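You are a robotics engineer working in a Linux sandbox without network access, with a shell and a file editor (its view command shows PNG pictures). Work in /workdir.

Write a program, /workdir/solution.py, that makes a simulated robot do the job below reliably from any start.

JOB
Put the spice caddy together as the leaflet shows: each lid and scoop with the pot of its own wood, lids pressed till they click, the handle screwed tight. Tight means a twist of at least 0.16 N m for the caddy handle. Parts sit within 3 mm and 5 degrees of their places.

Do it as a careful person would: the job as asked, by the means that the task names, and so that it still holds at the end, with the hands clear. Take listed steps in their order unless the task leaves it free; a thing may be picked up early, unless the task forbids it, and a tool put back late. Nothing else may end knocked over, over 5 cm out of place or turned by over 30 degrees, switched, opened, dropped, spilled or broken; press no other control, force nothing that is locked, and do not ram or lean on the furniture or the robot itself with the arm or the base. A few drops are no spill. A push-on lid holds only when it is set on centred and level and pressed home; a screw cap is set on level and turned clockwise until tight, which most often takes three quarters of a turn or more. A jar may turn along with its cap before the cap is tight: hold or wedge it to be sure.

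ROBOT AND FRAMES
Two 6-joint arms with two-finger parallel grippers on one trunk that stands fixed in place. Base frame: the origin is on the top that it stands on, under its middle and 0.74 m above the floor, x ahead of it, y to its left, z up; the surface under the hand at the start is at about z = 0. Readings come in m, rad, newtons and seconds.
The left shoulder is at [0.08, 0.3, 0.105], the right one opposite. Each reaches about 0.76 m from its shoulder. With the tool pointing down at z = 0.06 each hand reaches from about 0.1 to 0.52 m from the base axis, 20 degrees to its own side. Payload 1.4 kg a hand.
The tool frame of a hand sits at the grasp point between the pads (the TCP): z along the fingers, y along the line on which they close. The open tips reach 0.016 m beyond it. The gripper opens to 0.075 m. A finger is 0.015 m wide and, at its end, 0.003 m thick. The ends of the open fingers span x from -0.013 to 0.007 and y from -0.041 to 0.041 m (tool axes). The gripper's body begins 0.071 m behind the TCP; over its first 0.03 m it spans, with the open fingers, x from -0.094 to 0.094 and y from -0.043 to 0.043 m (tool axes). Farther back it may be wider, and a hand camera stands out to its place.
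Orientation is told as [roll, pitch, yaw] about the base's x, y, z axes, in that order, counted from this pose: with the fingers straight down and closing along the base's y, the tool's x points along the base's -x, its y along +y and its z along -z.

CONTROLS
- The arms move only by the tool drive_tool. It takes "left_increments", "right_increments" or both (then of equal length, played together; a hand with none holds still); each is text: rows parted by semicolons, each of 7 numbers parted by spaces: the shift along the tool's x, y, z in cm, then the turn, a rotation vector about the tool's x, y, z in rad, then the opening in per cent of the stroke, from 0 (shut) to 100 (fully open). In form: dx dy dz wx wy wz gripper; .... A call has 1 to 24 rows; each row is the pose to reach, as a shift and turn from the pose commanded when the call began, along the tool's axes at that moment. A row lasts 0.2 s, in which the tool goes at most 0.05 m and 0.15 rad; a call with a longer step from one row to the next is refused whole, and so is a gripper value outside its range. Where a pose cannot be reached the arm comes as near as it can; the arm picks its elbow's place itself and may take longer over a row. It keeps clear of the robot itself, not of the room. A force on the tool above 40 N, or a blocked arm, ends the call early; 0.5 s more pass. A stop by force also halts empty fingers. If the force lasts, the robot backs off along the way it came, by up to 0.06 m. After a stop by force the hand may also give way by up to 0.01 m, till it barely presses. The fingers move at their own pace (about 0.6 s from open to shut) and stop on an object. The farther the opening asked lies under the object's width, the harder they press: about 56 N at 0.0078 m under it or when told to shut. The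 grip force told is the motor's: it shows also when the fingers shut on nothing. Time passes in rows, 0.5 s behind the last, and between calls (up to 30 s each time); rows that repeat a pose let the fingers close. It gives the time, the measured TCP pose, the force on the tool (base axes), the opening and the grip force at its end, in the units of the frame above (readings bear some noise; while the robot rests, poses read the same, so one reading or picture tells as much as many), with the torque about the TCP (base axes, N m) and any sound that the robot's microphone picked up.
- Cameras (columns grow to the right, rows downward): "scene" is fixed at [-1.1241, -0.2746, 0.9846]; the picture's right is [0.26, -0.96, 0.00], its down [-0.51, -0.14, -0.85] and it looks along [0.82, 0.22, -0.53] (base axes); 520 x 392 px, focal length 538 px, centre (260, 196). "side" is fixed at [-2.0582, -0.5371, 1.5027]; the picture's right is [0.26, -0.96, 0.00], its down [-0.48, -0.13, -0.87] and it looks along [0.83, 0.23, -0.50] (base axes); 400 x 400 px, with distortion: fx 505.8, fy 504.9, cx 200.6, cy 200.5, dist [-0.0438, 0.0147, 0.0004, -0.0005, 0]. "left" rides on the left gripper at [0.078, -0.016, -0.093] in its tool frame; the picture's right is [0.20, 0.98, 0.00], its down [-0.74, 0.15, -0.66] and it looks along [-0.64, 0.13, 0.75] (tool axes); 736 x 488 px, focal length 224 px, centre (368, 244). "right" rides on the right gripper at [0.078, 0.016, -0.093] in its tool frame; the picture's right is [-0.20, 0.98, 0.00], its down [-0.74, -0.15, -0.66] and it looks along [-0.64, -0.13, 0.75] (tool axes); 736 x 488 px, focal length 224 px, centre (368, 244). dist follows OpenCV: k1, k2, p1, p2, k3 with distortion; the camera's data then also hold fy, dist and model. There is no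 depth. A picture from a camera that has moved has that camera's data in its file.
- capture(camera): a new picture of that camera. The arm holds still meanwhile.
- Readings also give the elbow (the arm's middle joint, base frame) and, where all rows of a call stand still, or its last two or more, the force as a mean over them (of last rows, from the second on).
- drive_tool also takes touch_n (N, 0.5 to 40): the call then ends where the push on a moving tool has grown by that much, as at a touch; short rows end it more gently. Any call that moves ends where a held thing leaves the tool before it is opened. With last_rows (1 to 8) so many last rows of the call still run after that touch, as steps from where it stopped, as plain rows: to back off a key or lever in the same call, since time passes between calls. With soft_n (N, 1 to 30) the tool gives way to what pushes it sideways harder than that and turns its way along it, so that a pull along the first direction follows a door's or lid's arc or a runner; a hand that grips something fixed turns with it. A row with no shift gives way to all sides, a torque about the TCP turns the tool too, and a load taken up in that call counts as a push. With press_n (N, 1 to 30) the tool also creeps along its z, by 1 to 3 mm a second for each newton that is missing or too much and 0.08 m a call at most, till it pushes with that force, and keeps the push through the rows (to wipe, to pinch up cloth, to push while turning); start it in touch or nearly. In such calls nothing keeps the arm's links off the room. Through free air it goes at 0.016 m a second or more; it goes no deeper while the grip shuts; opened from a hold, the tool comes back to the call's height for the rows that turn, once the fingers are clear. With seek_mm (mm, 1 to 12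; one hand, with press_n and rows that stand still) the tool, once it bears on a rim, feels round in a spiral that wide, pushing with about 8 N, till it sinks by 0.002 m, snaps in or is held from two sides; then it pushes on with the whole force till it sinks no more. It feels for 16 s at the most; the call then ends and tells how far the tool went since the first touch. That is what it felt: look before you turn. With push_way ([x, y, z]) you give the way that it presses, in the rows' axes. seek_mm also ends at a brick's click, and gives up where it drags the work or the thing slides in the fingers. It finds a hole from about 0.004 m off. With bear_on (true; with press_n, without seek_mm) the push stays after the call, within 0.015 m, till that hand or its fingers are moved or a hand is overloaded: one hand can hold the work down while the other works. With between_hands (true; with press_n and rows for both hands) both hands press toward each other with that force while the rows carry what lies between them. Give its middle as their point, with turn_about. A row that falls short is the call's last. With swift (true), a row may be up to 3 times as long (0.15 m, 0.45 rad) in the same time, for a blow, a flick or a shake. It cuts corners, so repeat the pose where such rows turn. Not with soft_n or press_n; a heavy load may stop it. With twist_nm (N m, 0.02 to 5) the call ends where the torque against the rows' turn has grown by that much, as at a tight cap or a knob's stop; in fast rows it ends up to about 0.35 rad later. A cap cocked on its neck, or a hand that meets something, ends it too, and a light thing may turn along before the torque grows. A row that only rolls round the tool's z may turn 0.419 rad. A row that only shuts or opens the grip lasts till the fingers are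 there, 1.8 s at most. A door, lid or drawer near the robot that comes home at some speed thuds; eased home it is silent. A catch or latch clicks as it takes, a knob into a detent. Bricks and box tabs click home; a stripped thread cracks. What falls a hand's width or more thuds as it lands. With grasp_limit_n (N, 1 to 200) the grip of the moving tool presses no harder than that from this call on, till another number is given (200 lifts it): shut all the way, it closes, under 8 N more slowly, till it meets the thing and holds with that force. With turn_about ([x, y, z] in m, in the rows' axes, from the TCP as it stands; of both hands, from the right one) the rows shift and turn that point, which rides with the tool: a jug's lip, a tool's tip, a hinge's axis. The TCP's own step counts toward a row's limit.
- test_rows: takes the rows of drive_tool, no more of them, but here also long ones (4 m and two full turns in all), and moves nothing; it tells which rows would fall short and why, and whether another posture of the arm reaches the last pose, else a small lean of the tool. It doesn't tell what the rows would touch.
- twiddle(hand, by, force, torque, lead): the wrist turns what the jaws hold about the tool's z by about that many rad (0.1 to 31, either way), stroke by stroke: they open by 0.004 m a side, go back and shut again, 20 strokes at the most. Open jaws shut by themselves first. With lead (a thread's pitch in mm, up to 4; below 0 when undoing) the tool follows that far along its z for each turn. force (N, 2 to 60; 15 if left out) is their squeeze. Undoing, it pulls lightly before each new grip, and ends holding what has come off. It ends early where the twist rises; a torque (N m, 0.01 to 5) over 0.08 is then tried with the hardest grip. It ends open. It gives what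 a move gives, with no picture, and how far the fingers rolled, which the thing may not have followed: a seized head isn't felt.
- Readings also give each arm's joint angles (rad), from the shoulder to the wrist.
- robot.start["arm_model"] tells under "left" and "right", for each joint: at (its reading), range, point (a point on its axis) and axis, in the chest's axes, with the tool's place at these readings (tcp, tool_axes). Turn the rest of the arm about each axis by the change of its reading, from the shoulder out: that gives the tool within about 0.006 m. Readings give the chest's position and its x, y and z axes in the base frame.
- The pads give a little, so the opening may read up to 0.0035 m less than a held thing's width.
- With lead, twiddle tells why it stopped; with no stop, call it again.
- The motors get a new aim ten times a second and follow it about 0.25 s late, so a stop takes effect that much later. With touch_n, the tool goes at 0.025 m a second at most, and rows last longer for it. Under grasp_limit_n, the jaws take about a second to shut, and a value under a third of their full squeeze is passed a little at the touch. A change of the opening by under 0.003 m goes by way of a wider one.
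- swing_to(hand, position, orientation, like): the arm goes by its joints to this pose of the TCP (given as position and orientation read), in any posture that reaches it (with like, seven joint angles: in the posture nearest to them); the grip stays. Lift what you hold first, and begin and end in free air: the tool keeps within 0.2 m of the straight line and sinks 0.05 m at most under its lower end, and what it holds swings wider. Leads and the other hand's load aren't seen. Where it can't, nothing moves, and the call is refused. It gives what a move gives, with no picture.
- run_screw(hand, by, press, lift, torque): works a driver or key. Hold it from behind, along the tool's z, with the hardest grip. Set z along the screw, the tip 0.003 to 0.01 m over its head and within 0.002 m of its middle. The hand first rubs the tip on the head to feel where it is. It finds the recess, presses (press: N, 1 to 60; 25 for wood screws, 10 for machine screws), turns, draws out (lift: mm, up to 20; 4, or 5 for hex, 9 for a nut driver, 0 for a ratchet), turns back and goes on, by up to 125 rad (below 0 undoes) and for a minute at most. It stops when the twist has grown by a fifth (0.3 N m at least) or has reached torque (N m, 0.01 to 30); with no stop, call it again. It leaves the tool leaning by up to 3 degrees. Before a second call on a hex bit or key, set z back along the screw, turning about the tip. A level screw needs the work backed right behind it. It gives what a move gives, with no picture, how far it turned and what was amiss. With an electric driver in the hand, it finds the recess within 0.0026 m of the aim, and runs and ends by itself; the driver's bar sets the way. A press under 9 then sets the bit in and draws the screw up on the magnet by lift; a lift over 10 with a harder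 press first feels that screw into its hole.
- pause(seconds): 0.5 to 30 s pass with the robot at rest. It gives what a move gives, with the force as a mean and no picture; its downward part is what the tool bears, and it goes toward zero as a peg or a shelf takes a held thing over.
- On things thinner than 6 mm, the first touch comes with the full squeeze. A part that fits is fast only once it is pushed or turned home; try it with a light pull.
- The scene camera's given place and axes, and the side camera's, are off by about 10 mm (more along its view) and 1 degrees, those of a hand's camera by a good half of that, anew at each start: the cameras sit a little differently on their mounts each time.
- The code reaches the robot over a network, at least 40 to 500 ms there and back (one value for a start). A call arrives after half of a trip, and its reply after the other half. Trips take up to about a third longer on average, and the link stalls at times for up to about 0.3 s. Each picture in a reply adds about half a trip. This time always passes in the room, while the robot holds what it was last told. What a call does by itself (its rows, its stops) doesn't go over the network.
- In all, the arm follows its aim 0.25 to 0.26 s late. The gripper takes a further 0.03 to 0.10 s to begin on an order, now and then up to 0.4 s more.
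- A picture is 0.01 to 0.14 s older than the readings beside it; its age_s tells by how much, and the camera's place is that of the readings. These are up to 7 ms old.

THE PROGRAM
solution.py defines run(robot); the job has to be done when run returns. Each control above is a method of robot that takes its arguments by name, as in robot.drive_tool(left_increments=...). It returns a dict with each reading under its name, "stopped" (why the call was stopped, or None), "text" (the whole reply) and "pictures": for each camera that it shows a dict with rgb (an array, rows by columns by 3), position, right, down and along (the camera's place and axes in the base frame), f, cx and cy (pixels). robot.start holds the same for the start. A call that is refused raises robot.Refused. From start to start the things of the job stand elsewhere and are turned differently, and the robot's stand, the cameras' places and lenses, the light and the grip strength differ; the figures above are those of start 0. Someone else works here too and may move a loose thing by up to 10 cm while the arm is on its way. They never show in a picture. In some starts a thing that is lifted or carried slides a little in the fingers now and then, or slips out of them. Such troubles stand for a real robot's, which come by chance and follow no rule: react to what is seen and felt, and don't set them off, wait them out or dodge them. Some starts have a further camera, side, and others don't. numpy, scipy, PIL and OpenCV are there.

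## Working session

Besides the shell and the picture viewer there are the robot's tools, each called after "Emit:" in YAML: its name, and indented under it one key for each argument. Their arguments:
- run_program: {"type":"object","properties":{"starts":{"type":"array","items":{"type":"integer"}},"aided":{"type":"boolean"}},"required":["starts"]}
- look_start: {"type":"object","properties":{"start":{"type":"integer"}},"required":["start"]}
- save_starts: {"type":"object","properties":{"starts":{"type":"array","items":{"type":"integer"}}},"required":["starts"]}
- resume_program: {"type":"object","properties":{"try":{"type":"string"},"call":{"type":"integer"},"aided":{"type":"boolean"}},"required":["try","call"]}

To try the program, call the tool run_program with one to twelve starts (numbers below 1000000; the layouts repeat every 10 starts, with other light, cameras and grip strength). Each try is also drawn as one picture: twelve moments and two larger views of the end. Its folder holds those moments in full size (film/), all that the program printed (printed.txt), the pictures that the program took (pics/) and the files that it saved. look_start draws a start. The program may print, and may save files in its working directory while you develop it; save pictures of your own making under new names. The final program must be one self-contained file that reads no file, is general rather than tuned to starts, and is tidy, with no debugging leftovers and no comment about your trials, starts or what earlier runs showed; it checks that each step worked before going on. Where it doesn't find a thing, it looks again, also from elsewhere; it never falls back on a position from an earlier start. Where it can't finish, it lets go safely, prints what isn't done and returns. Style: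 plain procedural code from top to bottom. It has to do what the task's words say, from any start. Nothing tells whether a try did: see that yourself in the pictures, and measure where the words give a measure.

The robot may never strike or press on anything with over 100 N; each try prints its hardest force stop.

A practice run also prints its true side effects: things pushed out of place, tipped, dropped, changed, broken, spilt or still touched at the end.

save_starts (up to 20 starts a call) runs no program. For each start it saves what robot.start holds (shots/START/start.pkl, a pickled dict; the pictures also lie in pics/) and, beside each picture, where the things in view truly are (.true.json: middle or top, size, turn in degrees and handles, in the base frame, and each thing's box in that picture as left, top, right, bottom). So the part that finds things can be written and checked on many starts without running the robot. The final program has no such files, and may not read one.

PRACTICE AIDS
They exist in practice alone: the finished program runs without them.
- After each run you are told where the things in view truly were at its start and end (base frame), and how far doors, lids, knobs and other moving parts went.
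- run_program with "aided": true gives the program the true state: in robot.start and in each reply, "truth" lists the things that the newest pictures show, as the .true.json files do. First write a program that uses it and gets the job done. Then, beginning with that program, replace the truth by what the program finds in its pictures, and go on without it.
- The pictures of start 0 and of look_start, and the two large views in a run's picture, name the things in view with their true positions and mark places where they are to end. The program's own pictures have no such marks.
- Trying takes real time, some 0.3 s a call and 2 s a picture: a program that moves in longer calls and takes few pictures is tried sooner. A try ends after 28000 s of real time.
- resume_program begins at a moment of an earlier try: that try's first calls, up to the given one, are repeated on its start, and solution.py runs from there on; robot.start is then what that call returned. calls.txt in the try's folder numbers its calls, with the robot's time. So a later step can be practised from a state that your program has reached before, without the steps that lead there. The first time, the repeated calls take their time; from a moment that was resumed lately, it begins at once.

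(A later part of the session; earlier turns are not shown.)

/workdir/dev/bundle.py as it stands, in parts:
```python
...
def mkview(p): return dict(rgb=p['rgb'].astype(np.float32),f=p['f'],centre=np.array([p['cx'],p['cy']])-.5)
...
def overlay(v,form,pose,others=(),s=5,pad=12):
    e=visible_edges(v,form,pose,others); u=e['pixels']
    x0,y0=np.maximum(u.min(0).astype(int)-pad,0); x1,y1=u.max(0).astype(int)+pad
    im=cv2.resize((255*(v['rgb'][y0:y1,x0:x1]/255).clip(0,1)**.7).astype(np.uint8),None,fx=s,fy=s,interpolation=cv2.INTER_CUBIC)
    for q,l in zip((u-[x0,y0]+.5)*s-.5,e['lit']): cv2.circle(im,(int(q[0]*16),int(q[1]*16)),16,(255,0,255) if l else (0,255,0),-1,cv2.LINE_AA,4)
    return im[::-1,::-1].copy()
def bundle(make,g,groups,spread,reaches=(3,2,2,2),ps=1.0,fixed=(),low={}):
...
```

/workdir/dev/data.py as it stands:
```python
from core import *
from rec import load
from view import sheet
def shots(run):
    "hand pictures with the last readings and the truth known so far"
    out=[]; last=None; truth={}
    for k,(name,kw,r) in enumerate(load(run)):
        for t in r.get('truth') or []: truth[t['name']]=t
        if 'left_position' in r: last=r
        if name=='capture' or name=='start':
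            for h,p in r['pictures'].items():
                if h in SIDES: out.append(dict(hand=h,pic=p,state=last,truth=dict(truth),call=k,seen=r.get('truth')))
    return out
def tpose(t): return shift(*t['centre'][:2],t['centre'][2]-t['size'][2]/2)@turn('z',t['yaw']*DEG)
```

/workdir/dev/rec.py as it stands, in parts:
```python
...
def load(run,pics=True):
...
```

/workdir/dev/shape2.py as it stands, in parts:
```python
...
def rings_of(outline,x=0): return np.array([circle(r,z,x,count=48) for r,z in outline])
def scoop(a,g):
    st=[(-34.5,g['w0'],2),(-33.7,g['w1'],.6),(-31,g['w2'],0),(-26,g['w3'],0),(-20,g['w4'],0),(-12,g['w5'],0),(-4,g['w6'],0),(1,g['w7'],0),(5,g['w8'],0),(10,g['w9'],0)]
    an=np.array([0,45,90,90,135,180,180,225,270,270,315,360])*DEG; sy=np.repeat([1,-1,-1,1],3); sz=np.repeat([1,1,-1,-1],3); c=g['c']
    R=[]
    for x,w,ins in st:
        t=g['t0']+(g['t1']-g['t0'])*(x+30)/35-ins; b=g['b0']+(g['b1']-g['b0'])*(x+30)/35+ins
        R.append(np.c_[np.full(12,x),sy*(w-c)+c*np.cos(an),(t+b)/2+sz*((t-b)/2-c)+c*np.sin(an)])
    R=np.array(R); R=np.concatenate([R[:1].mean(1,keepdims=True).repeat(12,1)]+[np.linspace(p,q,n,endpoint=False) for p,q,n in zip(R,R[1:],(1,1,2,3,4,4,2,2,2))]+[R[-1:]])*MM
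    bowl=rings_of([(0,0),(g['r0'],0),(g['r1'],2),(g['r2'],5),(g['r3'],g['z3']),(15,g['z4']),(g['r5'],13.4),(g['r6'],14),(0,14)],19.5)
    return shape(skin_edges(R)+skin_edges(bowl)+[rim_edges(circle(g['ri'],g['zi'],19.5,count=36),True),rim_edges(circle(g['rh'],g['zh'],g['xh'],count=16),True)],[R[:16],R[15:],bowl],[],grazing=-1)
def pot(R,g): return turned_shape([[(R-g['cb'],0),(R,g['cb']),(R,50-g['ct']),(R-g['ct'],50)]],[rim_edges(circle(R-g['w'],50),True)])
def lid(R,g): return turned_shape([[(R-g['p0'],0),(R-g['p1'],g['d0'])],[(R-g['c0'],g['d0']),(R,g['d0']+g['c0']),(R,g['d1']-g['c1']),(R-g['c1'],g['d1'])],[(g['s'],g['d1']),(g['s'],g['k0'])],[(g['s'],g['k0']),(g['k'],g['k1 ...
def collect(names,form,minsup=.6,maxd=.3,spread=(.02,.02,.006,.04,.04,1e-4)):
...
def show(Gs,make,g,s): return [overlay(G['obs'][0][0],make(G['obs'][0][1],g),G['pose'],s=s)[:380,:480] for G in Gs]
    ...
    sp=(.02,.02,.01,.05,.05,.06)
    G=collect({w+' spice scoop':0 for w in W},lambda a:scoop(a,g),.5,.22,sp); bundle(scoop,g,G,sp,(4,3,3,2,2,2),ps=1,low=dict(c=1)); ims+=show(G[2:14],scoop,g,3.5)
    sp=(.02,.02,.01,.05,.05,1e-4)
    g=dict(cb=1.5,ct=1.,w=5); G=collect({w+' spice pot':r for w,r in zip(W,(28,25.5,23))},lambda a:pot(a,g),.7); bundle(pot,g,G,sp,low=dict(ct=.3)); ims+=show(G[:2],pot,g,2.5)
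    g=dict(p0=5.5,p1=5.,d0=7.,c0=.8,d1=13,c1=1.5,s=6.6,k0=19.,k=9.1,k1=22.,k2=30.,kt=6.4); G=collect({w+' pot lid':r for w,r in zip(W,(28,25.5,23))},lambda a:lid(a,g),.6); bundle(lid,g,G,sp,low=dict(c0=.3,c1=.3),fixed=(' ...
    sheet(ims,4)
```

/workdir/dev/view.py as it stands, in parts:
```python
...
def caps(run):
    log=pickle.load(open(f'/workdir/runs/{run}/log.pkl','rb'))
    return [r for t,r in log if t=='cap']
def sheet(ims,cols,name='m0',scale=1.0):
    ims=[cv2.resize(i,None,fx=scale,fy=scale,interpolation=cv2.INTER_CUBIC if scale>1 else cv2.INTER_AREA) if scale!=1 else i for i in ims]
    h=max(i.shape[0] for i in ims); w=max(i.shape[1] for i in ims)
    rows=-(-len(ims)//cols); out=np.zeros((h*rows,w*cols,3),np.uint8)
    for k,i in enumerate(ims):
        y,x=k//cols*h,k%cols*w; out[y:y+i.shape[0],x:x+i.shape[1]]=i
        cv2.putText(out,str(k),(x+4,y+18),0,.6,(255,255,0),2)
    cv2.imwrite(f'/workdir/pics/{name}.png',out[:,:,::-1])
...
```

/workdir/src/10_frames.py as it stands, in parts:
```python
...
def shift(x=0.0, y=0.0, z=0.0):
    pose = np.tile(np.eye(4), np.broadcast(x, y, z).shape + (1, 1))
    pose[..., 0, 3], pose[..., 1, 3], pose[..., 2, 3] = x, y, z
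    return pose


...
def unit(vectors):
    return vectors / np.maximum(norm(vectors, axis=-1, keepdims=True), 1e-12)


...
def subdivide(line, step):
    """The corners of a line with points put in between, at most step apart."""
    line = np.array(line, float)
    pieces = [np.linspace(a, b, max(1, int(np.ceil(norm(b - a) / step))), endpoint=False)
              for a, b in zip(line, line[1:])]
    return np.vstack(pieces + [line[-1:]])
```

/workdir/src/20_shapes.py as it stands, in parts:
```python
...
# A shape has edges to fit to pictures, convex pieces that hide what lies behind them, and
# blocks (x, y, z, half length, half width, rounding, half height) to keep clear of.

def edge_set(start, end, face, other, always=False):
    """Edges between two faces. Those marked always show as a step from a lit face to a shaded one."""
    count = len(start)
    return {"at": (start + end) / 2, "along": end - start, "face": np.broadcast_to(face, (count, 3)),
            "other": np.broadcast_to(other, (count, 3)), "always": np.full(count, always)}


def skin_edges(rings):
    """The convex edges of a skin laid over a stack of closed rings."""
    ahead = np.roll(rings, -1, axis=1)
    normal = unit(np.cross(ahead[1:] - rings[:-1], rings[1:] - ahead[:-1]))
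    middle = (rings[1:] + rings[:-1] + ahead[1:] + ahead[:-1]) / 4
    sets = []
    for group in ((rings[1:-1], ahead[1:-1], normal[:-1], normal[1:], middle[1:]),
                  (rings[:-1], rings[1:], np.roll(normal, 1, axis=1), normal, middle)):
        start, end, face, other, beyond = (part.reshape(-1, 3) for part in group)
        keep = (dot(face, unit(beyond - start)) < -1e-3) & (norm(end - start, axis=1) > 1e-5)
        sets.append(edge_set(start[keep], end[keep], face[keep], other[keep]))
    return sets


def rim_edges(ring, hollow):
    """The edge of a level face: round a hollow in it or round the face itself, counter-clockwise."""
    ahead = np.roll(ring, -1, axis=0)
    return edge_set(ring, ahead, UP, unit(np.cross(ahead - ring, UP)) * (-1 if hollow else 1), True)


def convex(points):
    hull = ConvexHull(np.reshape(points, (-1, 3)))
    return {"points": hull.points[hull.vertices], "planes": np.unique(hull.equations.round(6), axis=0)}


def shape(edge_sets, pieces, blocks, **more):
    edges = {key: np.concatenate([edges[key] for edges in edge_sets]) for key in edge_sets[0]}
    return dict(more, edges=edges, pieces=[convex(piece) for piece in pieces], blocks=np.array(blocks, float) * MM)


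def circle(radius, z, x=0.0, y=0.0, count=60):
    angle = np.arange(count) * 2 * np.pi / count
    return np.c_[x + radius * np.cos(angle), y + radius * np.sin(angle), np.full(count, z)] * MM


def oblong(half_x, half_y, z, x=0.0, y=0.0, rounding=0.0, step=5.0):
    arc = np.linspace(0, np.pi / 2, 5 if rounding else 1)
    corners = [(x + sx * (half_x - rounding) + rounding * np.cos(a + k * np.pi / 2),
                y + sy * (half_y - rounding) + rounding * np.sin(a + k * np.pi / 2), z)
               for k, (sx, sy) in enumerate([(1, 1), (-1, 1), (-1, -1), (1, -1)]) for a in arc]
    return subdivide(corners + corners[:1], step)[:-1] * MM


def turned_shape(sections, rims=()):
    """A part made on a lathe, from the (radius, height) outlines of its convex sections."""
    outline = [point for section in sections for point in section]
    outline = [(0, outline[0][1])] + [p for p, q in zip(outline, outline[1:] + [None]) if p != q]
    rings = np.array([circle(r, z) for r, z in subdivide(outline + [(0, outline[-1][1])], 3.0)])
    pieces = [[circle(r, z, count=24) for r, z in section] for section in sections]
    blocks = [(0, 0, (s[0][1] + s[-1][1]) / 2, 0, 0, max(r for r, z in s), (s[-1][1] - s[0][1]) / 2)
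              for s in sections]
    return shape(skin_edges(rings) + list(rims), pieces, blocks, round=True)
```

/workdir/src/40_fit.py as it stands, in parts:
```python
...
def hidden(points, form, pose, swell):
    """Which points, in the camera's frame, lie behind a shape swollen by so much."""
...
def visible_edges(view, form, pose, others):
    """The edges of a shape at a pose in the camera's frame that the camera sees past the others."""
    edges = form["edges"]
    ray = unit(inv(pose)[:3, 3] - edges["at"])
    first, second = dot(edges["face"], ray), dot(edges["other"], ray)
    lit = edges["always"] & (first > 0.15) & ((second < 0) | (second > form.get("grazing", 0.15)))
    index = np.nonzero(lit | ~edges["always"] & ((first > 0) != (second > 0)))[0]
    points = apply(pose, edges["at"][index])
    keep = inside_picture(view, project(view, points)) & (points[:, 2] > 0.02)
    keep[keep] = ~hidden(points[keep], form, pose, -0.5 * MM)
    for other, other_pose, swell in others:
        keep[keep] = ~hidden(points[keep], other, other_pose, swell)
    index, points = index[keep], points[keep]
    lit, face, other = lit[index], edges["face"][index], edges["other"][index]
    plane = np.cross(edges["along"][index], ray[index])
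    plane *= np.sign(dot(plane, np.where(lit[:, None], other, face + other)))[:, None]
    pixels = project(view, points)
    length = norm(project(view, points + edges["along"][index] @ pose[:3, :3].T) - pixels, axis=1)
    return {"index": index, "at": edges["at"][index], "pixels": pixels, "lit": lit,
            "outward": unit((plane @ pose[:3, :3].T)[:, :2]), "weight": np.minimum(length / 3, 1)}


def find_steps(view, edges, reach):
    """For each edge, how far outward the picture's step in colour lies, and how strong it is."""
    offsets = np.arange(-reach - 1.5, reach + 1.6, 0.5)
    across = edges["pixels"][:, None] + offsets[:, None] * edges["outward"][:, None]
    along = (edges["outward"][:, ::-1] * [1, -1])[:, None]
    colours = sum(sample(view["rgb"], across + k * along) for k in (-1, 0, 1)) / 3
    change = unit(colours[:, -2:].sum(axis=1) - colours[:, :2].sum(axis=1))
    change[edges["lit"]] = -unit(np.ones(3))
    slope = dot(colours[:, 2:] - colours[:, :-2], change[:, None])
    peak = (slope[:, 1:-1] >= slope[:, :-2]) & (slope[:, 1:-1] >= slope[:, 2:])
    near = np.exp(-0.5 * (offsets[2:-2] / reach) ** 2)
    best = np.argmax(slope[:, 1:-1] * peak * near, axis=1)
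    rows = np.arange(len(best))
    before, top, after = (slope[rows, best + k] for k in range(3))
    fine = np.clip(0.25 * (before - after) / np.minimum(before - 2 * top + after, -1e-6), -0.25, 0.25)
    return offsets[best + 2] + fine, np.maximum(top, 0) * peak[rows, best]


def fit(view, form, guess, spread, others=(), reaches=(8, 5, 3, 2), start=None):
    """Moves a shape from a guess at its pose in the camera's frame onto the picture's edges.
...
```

View /workdir/pics/m0.png

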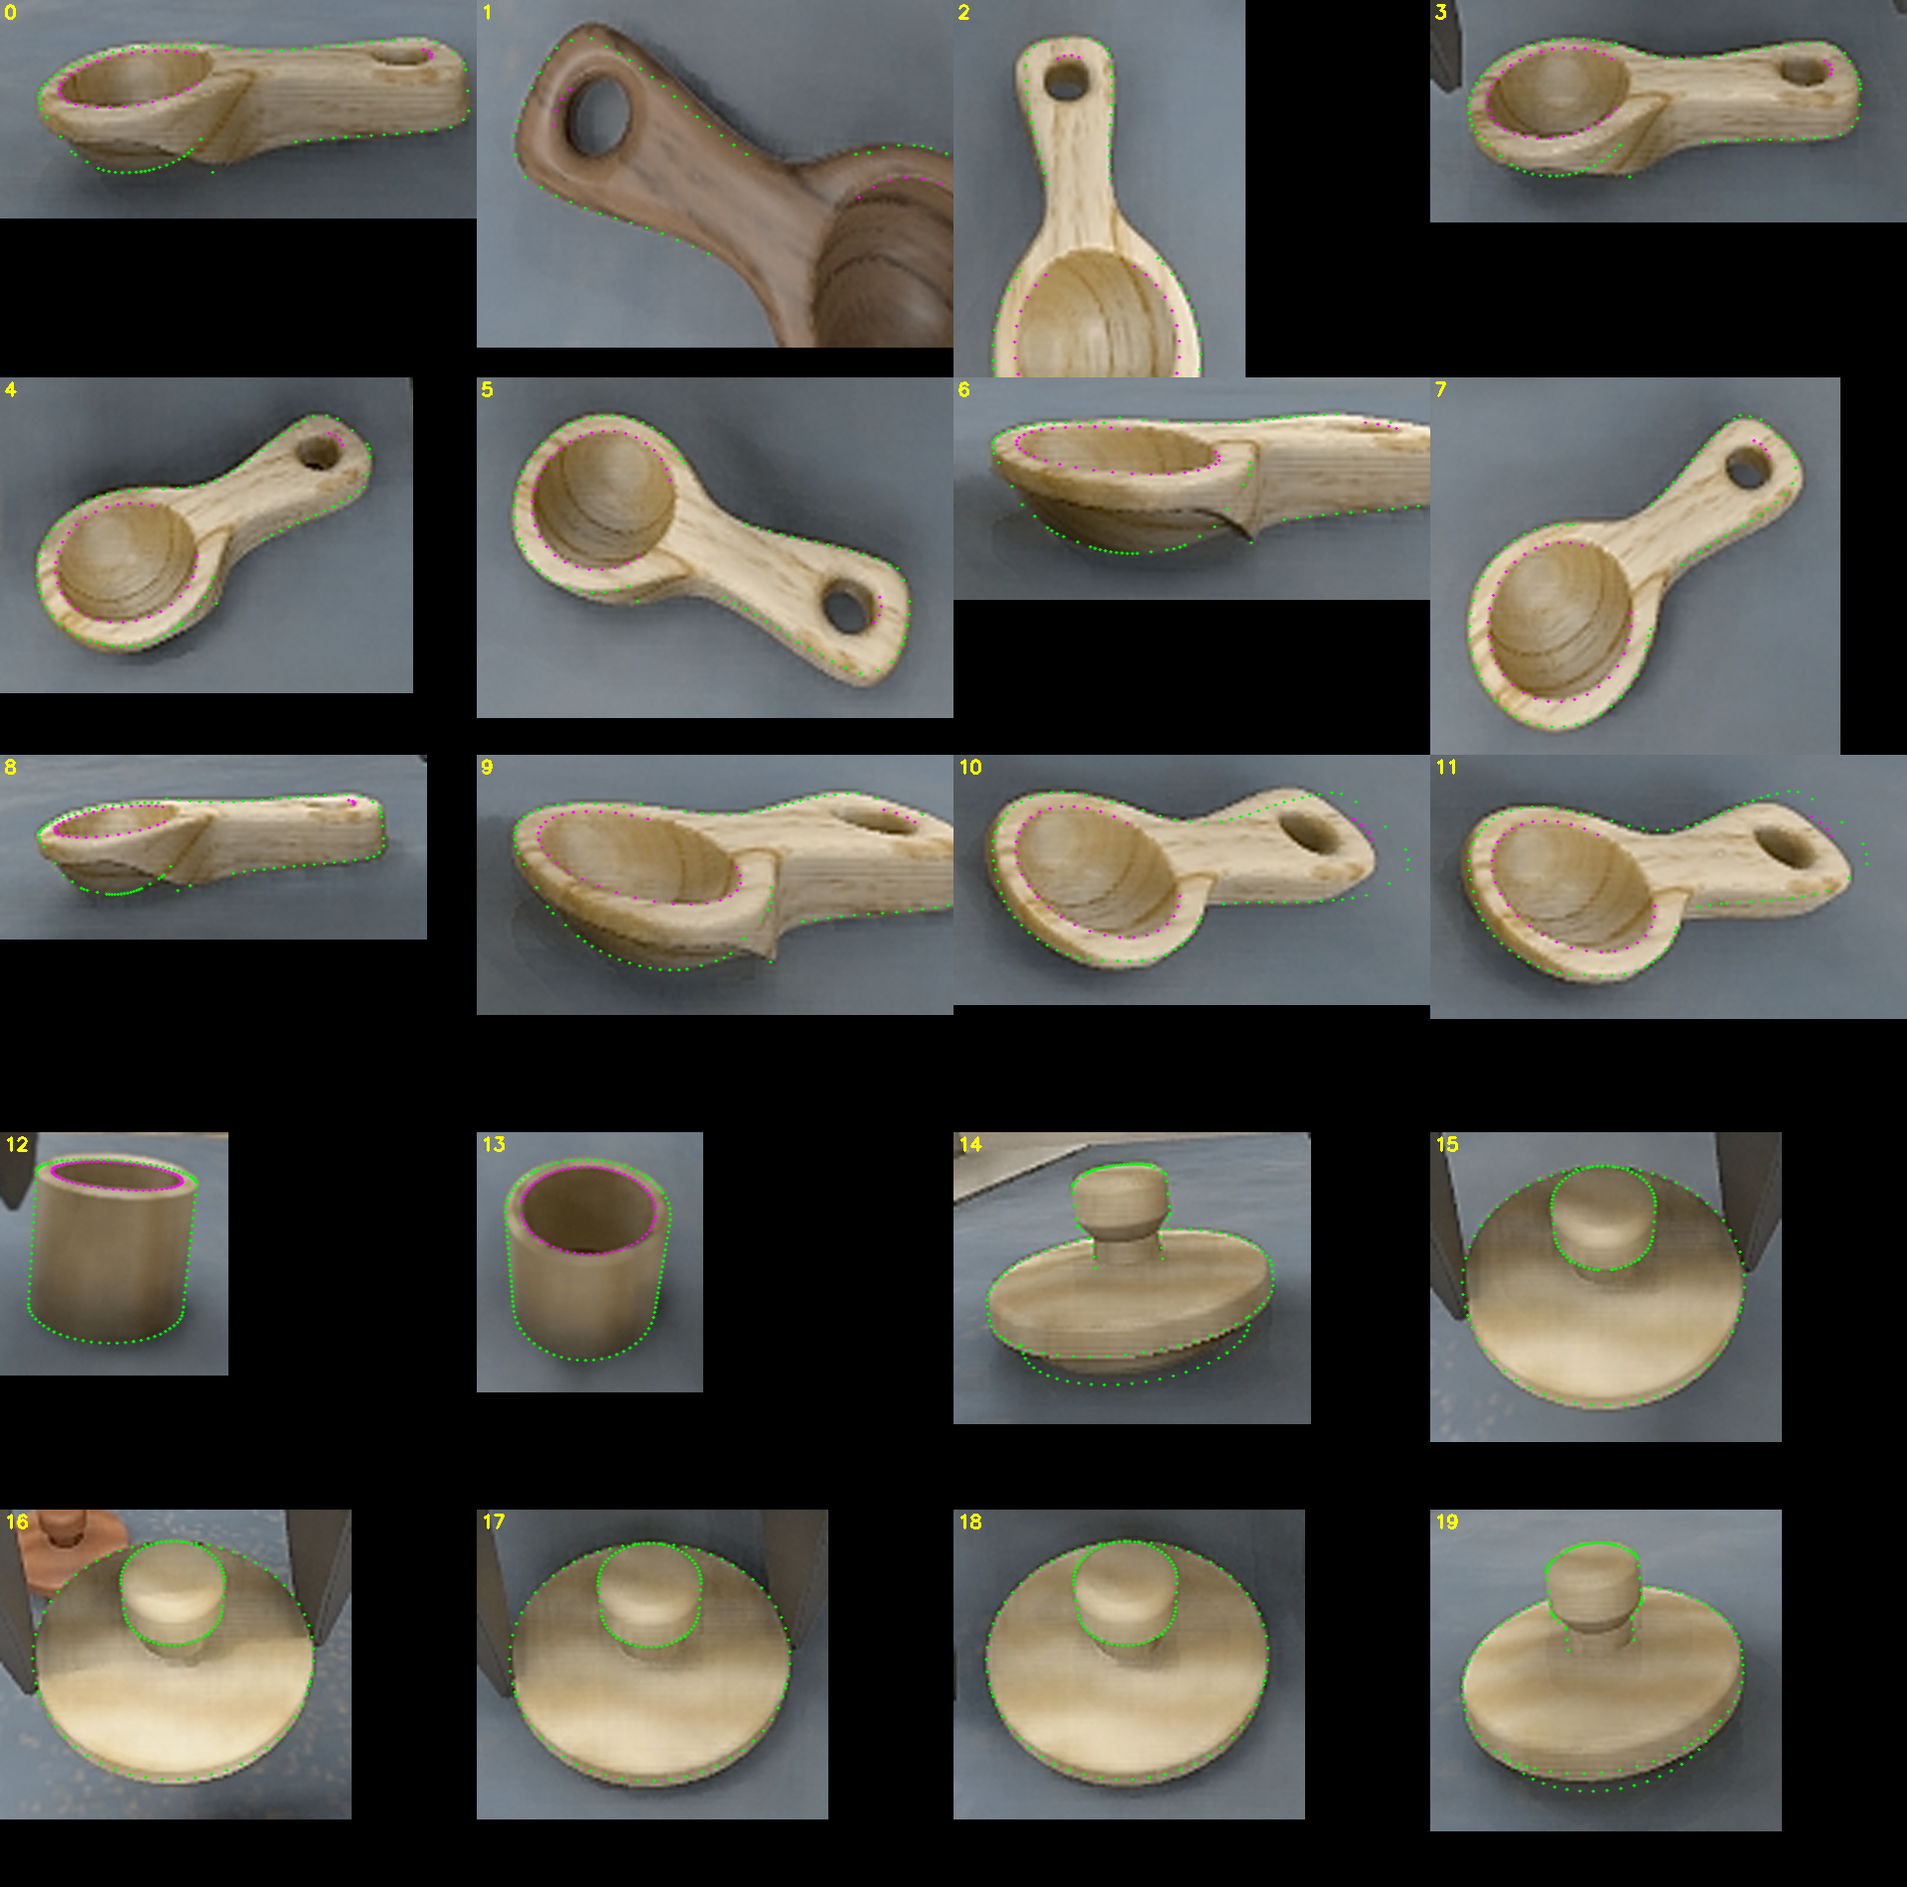

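```bash
cd /workdir/dev; python - <<'E'
import re
p='/workdir/src/40_fit.py'; s=open(p).read()
s=s.replace('''    change = unit(colours[:, -2:].sum(axis=1) - colours[:, :2].sum(axis=1))
''','''    inner = unit(colours[:, :2].sum(axis=1))
    change = colours[:, -2:].sum(axis=1) - colours[:, :2].sum(axis=1)
    change = unit(change - 0.7 * dot(change, inner)[:, None] * inner)
''')
s=s.replace('''    keep[keep] = ~hidden(points[keep], form, pose, -0.5 * MM)
''','''    keep[keep] = ~hidden(points[keep], form, pose, -0.5 * MM) | lit[index][keep]
''')
open(p,'w').write(s)
s=open('shape2.py').read()
a=s.index('    st=[(-34.5'); b=s.index('def pot(')
s=s[:a]+'''    X=[-34.5,-33.7,-31,-26,-20,-12,-4,1,5,10,15]
    an=np.array([0,45,90,90,135,180,180,225,270,270,315,360])*DEG; sy=np.repeat([1,-1,-1,1],3); sz=np.repeat([1,1,-1,-1],3)
    R=[]
    for k,x in enumerate(X):
        w=g['w%d'%k]; ins=(1.6,.5,0)[min(k,2)]; c=g['c']
        t=np.interp(x,[-31,-12,5,10],[g['t0'],g['t1'],g['t2'],14])-ins; b=np.interp(x,[-31,-12,5,10,15],[g['b0'],g['b1'],g['b2'],g['b3'],g['b4']])+ins
        R.append(np.c_[np.full(12,x),sy*(w-c)+c*np.cos(an),(t+b)/2+sz*((t-b)/2-c)+c*np.sin(an)])
    R=np.array(R); R=np.concatenate([R[:1].mean(1,keepdims=True).repeat(12,1)]+[np.linspace(p,q,n,endpoint=False) for p,q,n in zip(R,R[1:],(1,1,2,3,4,4,2,2,2,2))]+[R[-1:]])*MM
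    bowl=rings_of([(0,0),(g['r0'],0),(g['r1'],2),(g['r2'],5),(g['r3'],10),(15,g['z3']),(15,g['z4']),(g['r6'],14),(0,14)],19.5)
    return shape(skin_edges(R)+skin_edges(bowl)+[rim_edges(circle(g['ri'],g['zi'],19.5,count=36),True),rim_edges(circle(g['rh'],g['zh'],g['xh'],count=16),True)],[R[:16],R[20:],bowl],[],grazing=-1)
'''+s[b:]
s=re.sub(r"g=dict\(w0=3.*\n","g=dict(w0=3,w1=5.5,w2=7.7,w3=8,w4=7.2,w5=5.7,w6=4.9,w7=5.9,w8=8,w9=12,w10=14.3,c=1.8,t0=12.5,t1=13,t2=14,b0=1,b1=1,b2=1,b3=2,b4=8,r0=5,r1=9,r2=11.7,r3=14,z3=11,z4=13,r6=13.8,ri=11.9,zi=13.7,rh=3.5,zh=11.5,xh=-25)\n",s)
s=s.replace("p0=5.5,p1=5.,d0=7.,c0=.8,d1=13,c1=1.5,s=6.6","p0=6,p1=5.,d0=5.5,c0=.5,d1=13,c1=1.5,s=6.4").replace(".5,.22,sp","(.55),.22,sp").replace("bundle(scoop,g,G,sp,(4,3,3,2,2,2),ps=1,low=dict(c=1))","bundle(scoop,g,G,sp,(4,3,3),ps=.7,low=dict(c=1)); G=collect({w+' spice scoop':0 for w in W},lambda a:scoop(a,g),.7,.22,sp); bundle(scoop,g,G,sp,(3,2,2,2),ps=.7,low=dict(c=1))").replace("G[2:14]","G[:8]").replace("ims+=show(G[:2],pot,g,2.5)","").replace("G[:6],lid","G[:8],lid").replace("bundle(lid,g,G,sp,","bundle(lid,g,G,sp,(4,4,3,3,2,2),")
open('shape2.py','w').write(s)
E
export OMP_NUM_THREADS=1 OPENBLAS_NUM_THREADS=1; time python shape2.py | grep -v ^sd
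```

```text
21
4 0.57; 3 0.422; 3 0.416; 
{'w0': 2.84, 'w1': 5.22, 'w2': 8.23, 'w3': 8.54, 'w4': 7.74, 'w5': 6.06, 'w6': 5.03, 'w7': 5.75, 'w8': 8.06, 'w9': 12.01, 'w10': 14.23, 'c': 1, 't0': 10.61, 't1': 12.52, 't2': 14.01, 'b0': 0.92, 'b1': 0.98, 'b2': 0.53, 'b3': 2.72, 'b4': 7.58, 'r0': 4.81, 'r1': 8.69, 'r2': 11.24, 'r3': 14.27, 'z3': 11.76, 'z4': 13.66, 'r6': 13.7, 'ri': 12.0, 'zi': 14.01, 'rh': 4.35, 'zh': 10.65, 'xh': -24.66}
19
3 0.404; 2 0.341; 2 0.319; 2 0.303; 
{'w0': 2.62, 'w1': 5.0, 'w2': 8.46, 'w3': 9.03, 'w4': 8.07, 'w5': 6.34, 'w6': 5.16, 'w7': 5.64, 'w8': 7.99, 'w9': 12.09, 'w10': 14.25, 'c': 1, 't0': 9.68, 't1': 11.98, 't2': 14.34, 'b0': 0.58, 'b1': 0.69, 'b2': 0.32, 'b3': 2.9, 'b4': 7.25, 'r0': 4.58, 'r1': 8.52, 'r2': 11.23, 'r3': 14.19, 'z3': 11.97, 'z4': 13.7, 'r6': 13.74, 'ri': 12.0, 'zi': 13.99, 'rh': 4.58, 'zh': 10.11, 'xh': -24.38}
10
3 0.172; 2 0.145; 2 0.127; 2 0.123; 
{'cb': 1.57, 'ct': 0.3, 'w': 5.11}
20
4 0.332; 4 0.21; 3 0.192; 3 0.185; 2 0.176; 2 0.166; 
{'p0': 5.17, 'p1': 5.0, 'd0': 4.41, 'c0': 0.56, 'd1': 12.71, 'c1': 1.97, 's': 6.92, 'k0': 19.38, 'k': 9.19, 'k1': 22.09, 'k2': 30.03, 'kt': 6.69}
real	0m13.815s
user	0m12.096s
sys	0m1.489s
```

View /workdir/pics/m0.png

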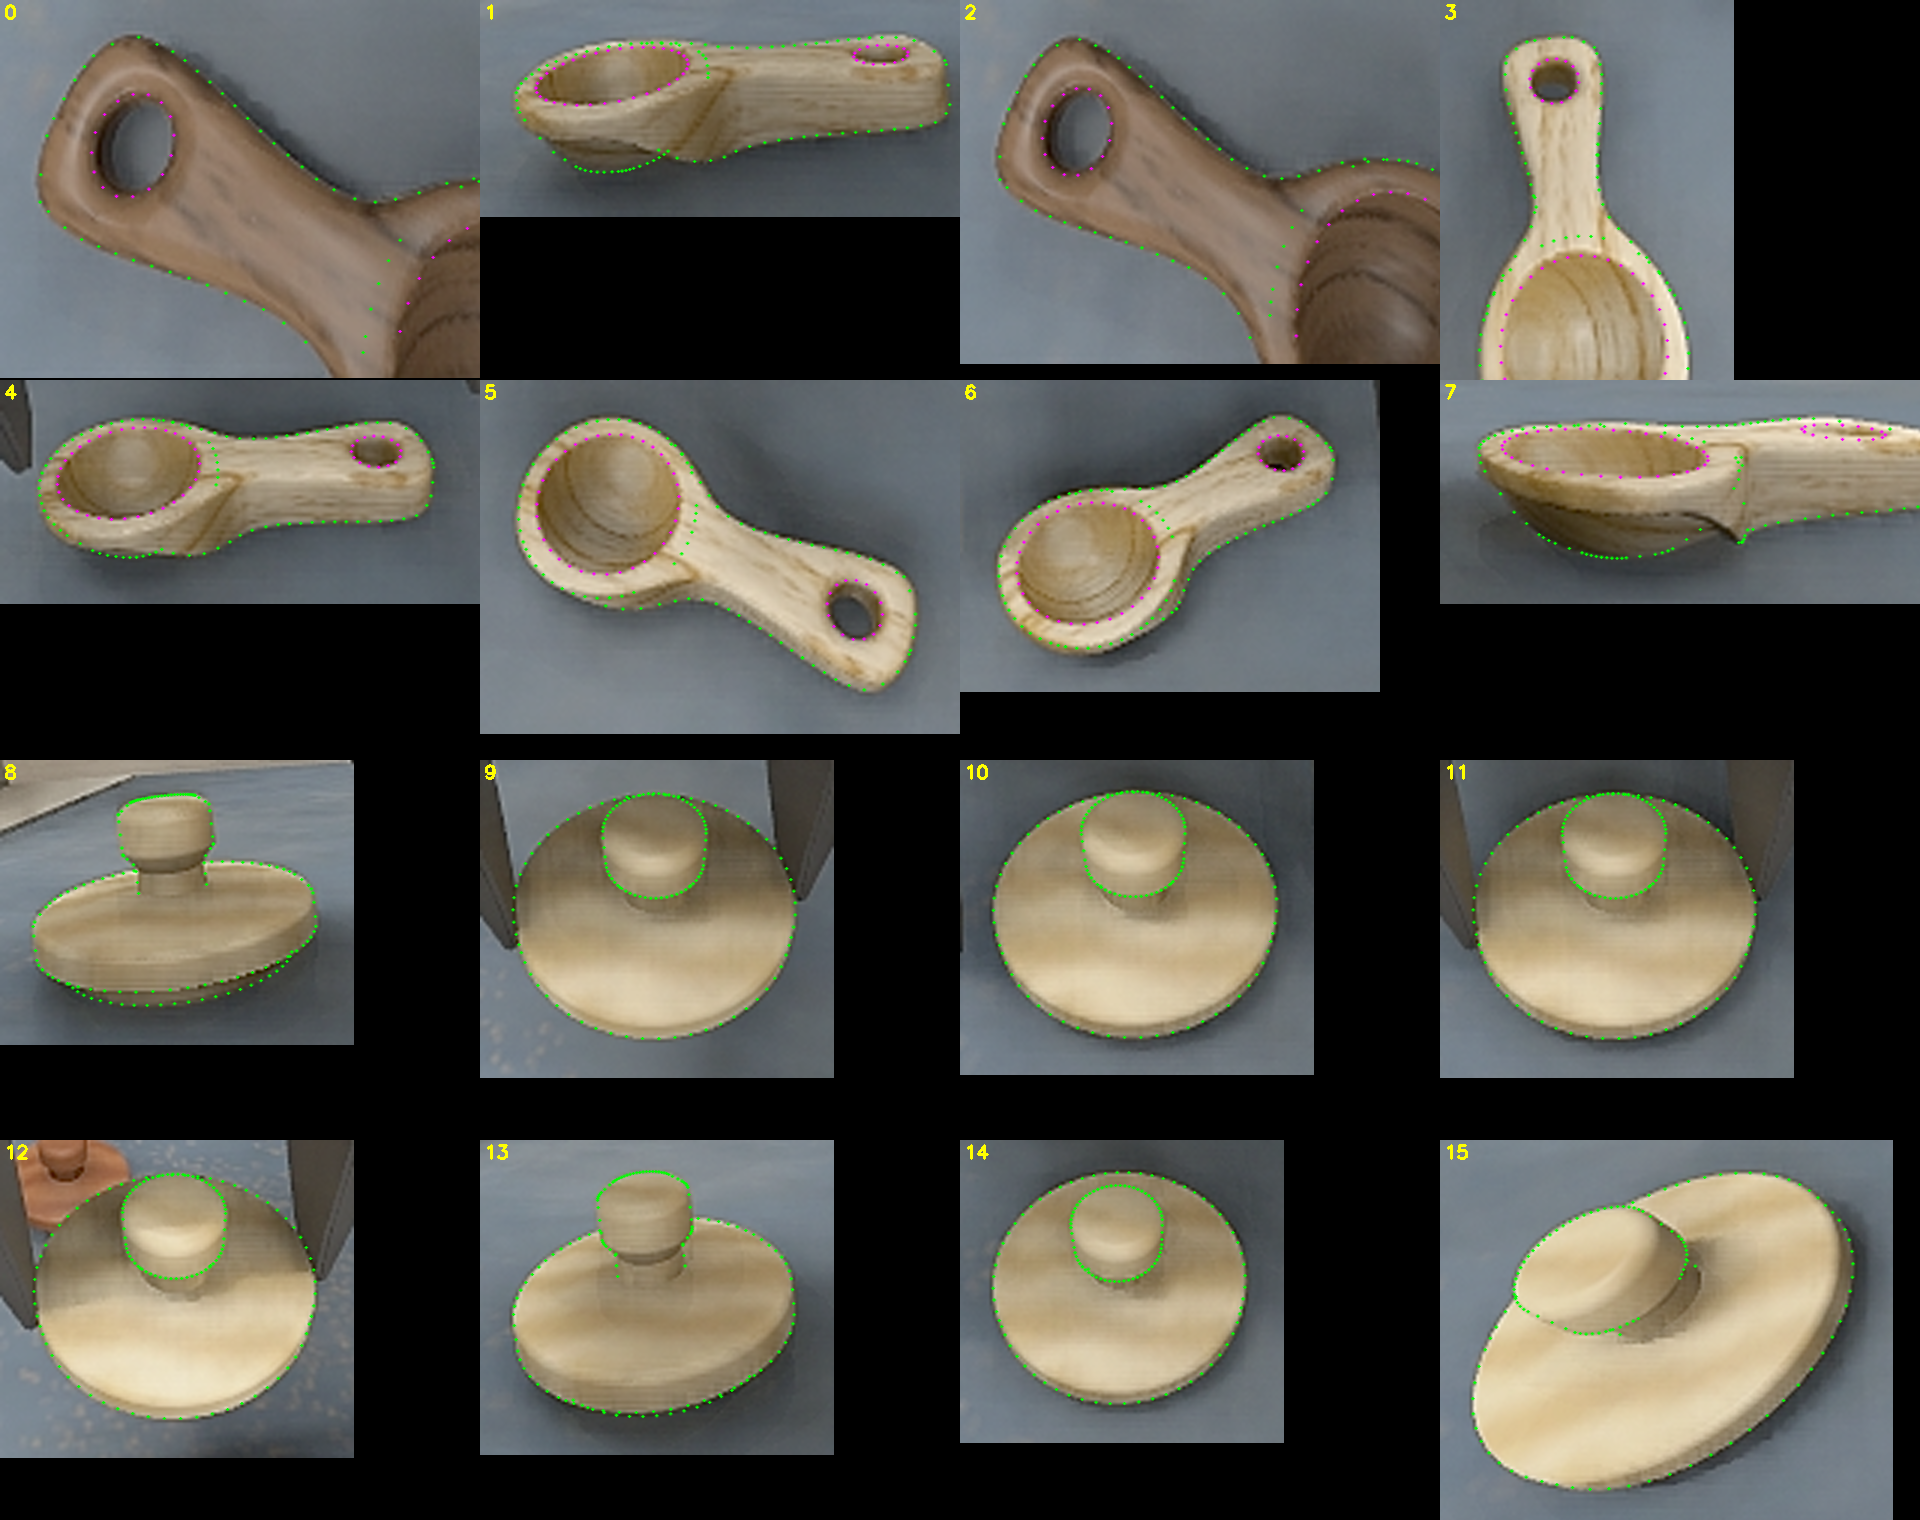

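```bash
cd /workdir; python - <<'E'
p='/workdir/src/20_shapes.py'; s=open(p).read()
s=s[:s.index('def edge_set')]+'''def edge_set(start, end, face, other, rim=0):
    """Edges between two faces. A rim shows as a step from a lit face to a shaded one."""
    count = len(start)
    return {"at": (start + end) / 2, "along": end - start, "face": np.broadcast_to(face, (count, 3)),
            "other": np.broadcast_to(other, (count, 3)), "rim": np.full(count, rim)}


'''+s[s.index('def skin_edges'):s.index('def rim_edges')]+'''def rim_edges(ring, side):
    """The rim of a level face, counter-clockwise: round the face (OUTER) or a hollow in it (INNER)."""
    ahead = np.roll(ring, -1, axis=0)
    return edge_set(ring, ahead, UP, unit(np.cross(ahead - ring, UP)) * side, side)


'''+s[s.index('def convex'):s.index('def turned_shape')]+'''def capped(rings):
    """A stack of rings with both its ends closed."""
    rings = np.array(rings)
    ends = rings.mean(axis=1, keepdims=True).repeat(rings.shape[1], axis=1)
    return np.concatenate([ends[:1], rings, ends[-1:]])


def lathe(outline, x=0.0, y=0.0, count=60):
    """The rings of a (radius, height) outline."""
    return np.array([circle(r, z, x, y, count) for r, z in subdivide(outline, 3.0)])


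def turned_shape(sections, rims=(), **more):
    """A part made on a lathe, from the outlines of its convex sections."""
    outline = list(dict.fromkeys(point for section in sections for point in section))
    pieces = [[circle(r, z, count=24) for r, z in section] for section in sections]
    blocks = [(0, 0, (s[0][1] + s[-1][1]) / 2, 0, 0, max(r for r, z in s), (s[-1][1] - s[0][1]) / 2)
              for s in sections]
    return shape(skin_edges(capped(lathe(outline))) + list(rims), pieces, blocks, round=True, **more)
'''
s=s.replace("to keep clear of.\n","to keep clear of.\n\nOUTER, INNER = 1, -1\n\n")
open(p,'w').write(s)
p='/workdir/src/40_fit.py'; s=open(p).read()
s=s.replace('''    lit = edges["always"] & (first > 0.15) & ((second < 0) | (second > form.get("grazing", 0.15)))
    index = np.nonzero(lit | ~edges["always"] & ((first > 0) != (second > 0)))[0]
''','''    lit = (edges["rim"] != 0) & (first > 0.15) & ((second > 0.15) | (edges["rim"] == INNER) & (second < 0))
    index = np.nonzero(lit | (edges["rim"] == 0) & ((first > 0) != (second > 0)))[0]
''')
open(p,'w').write(s)
E
cd dev; cat > shape3.py <<'E'
from bundle import *
from view import caps
import pickle, fit0
def board(a,g):
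    out=lambda z:oblong(125,g['b'],z,rounding=g['cr'])
    slab=capped([out(g['z0']),out(20)]); sets=skin_edges(slab)+[rim_edges(out(20),OUTER)]; pieces=[slab]
    for k,r in enumerate((28.5,26,23.5)):
        x=80*(k-1)
        peg=capped(lathe([(g['pr'],20),(g['pr'],g['pz']-1.4),(g['pr']-1,g['pz'])],x+g['px'],g['qy']+g['py'],12)); pieces.append(peg)
        sets+=skin_edges(peg)+[rim_edges(circle(r+g['dr'],20,x,g['sy']),INNER),rim_edges(oblong(g['qa'],g['qb'],20,x+g['qx'],g['qy']),INNER)]
    stud=capped(lathe([(g['ur'],20),(g['ur'],33),(g['ur']-.8,34)],g['ux'],g['uy'],16))
    return shape(sets+skin_edges(stud),pieces+[stud],[])
g=dict(b=84.5,cr=12.5,z0=1.3,dr=0,sy=46.3,qa=36.3,qb=17.3,qx=0,qy=-57.5,px=-25,py=0,pr=2.3,pz=32,ur=4,ux=0,uy=-7.6)
c=[r for r in caps('004_start4') if r['tag']=='board']; _,Ms=pickle.load(open('board0.pkl','rb'))
G=[dict(guess=M@shift(z=-.02),pose=M@shift(z=-.02),obs=[(mkview(r['pictures']['left']),0,())]) for r,M in zip(c,Ms)]
bundle(board,g,G,[.01]*3+[.05]*3,(4,4,3,3,2,2,2),ps=2)
F=board(0,g); print([round(fit(x['obs'][0][0],F,x['pose'],[.01]*3+[.05]*3,reaches=(2,2))['support'],2) for x in G])
sheet([overlay(G[k]['obs'][0][0],F,G[k]['pose'],s=1.6) for k in (10,13,9,12)],2)
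E
export OMP_NUM_THREADS=1 OPENBLAS_NUM_THREADS=1; time python shape3.py
```

```text
4 0.128; 4 0.114; 3 0.112; 3 0.108; 2 0.107; 2 0.102; 2 0.102; 
{'b': 84.58, 'cr': 11.71, 'z0': 1.11, 'dr': 0.09, 'sy': 46.27, 'qa': 36.29, 'qb': 17.31, 'qx': -0.03, 'qy': -57.59, 'px': -24.54, 'py': -0.05, 'pr': 2.38, 'pz': 29.95, 'ur': 3.22, 'ux': -0.15, 'uy': -7.49}
sd {'b': 0.05, 'cr': 0.23, 'z0': 0.21, 'dr': 0.03, 'sy': 0.05, 'qa': 0.05, 'qb': 0.04, 'qx': 0.07, 'qy': 0.06, 'px': 0.1, 'py': 0.07, 'pr': 0.05, 'pz': 0.36, 'ur': 0.07, 'ux': 0.11, 'uy': 0.12}
[np.float64(0.99), np.float64(0.99), np.float64(0.98), np.float64(0.97), np.float64(1.0), np.float64(0.99), np.float64(0.96), np.float64(0.96), np.float64(0.94), np.float64(0.89), np.float64(0.81), np.float64(0.81), np.float64(0.96), np.float64(0.97)]
real	0m2.739s
user	0m1.711s
sys	0m0.403s
```

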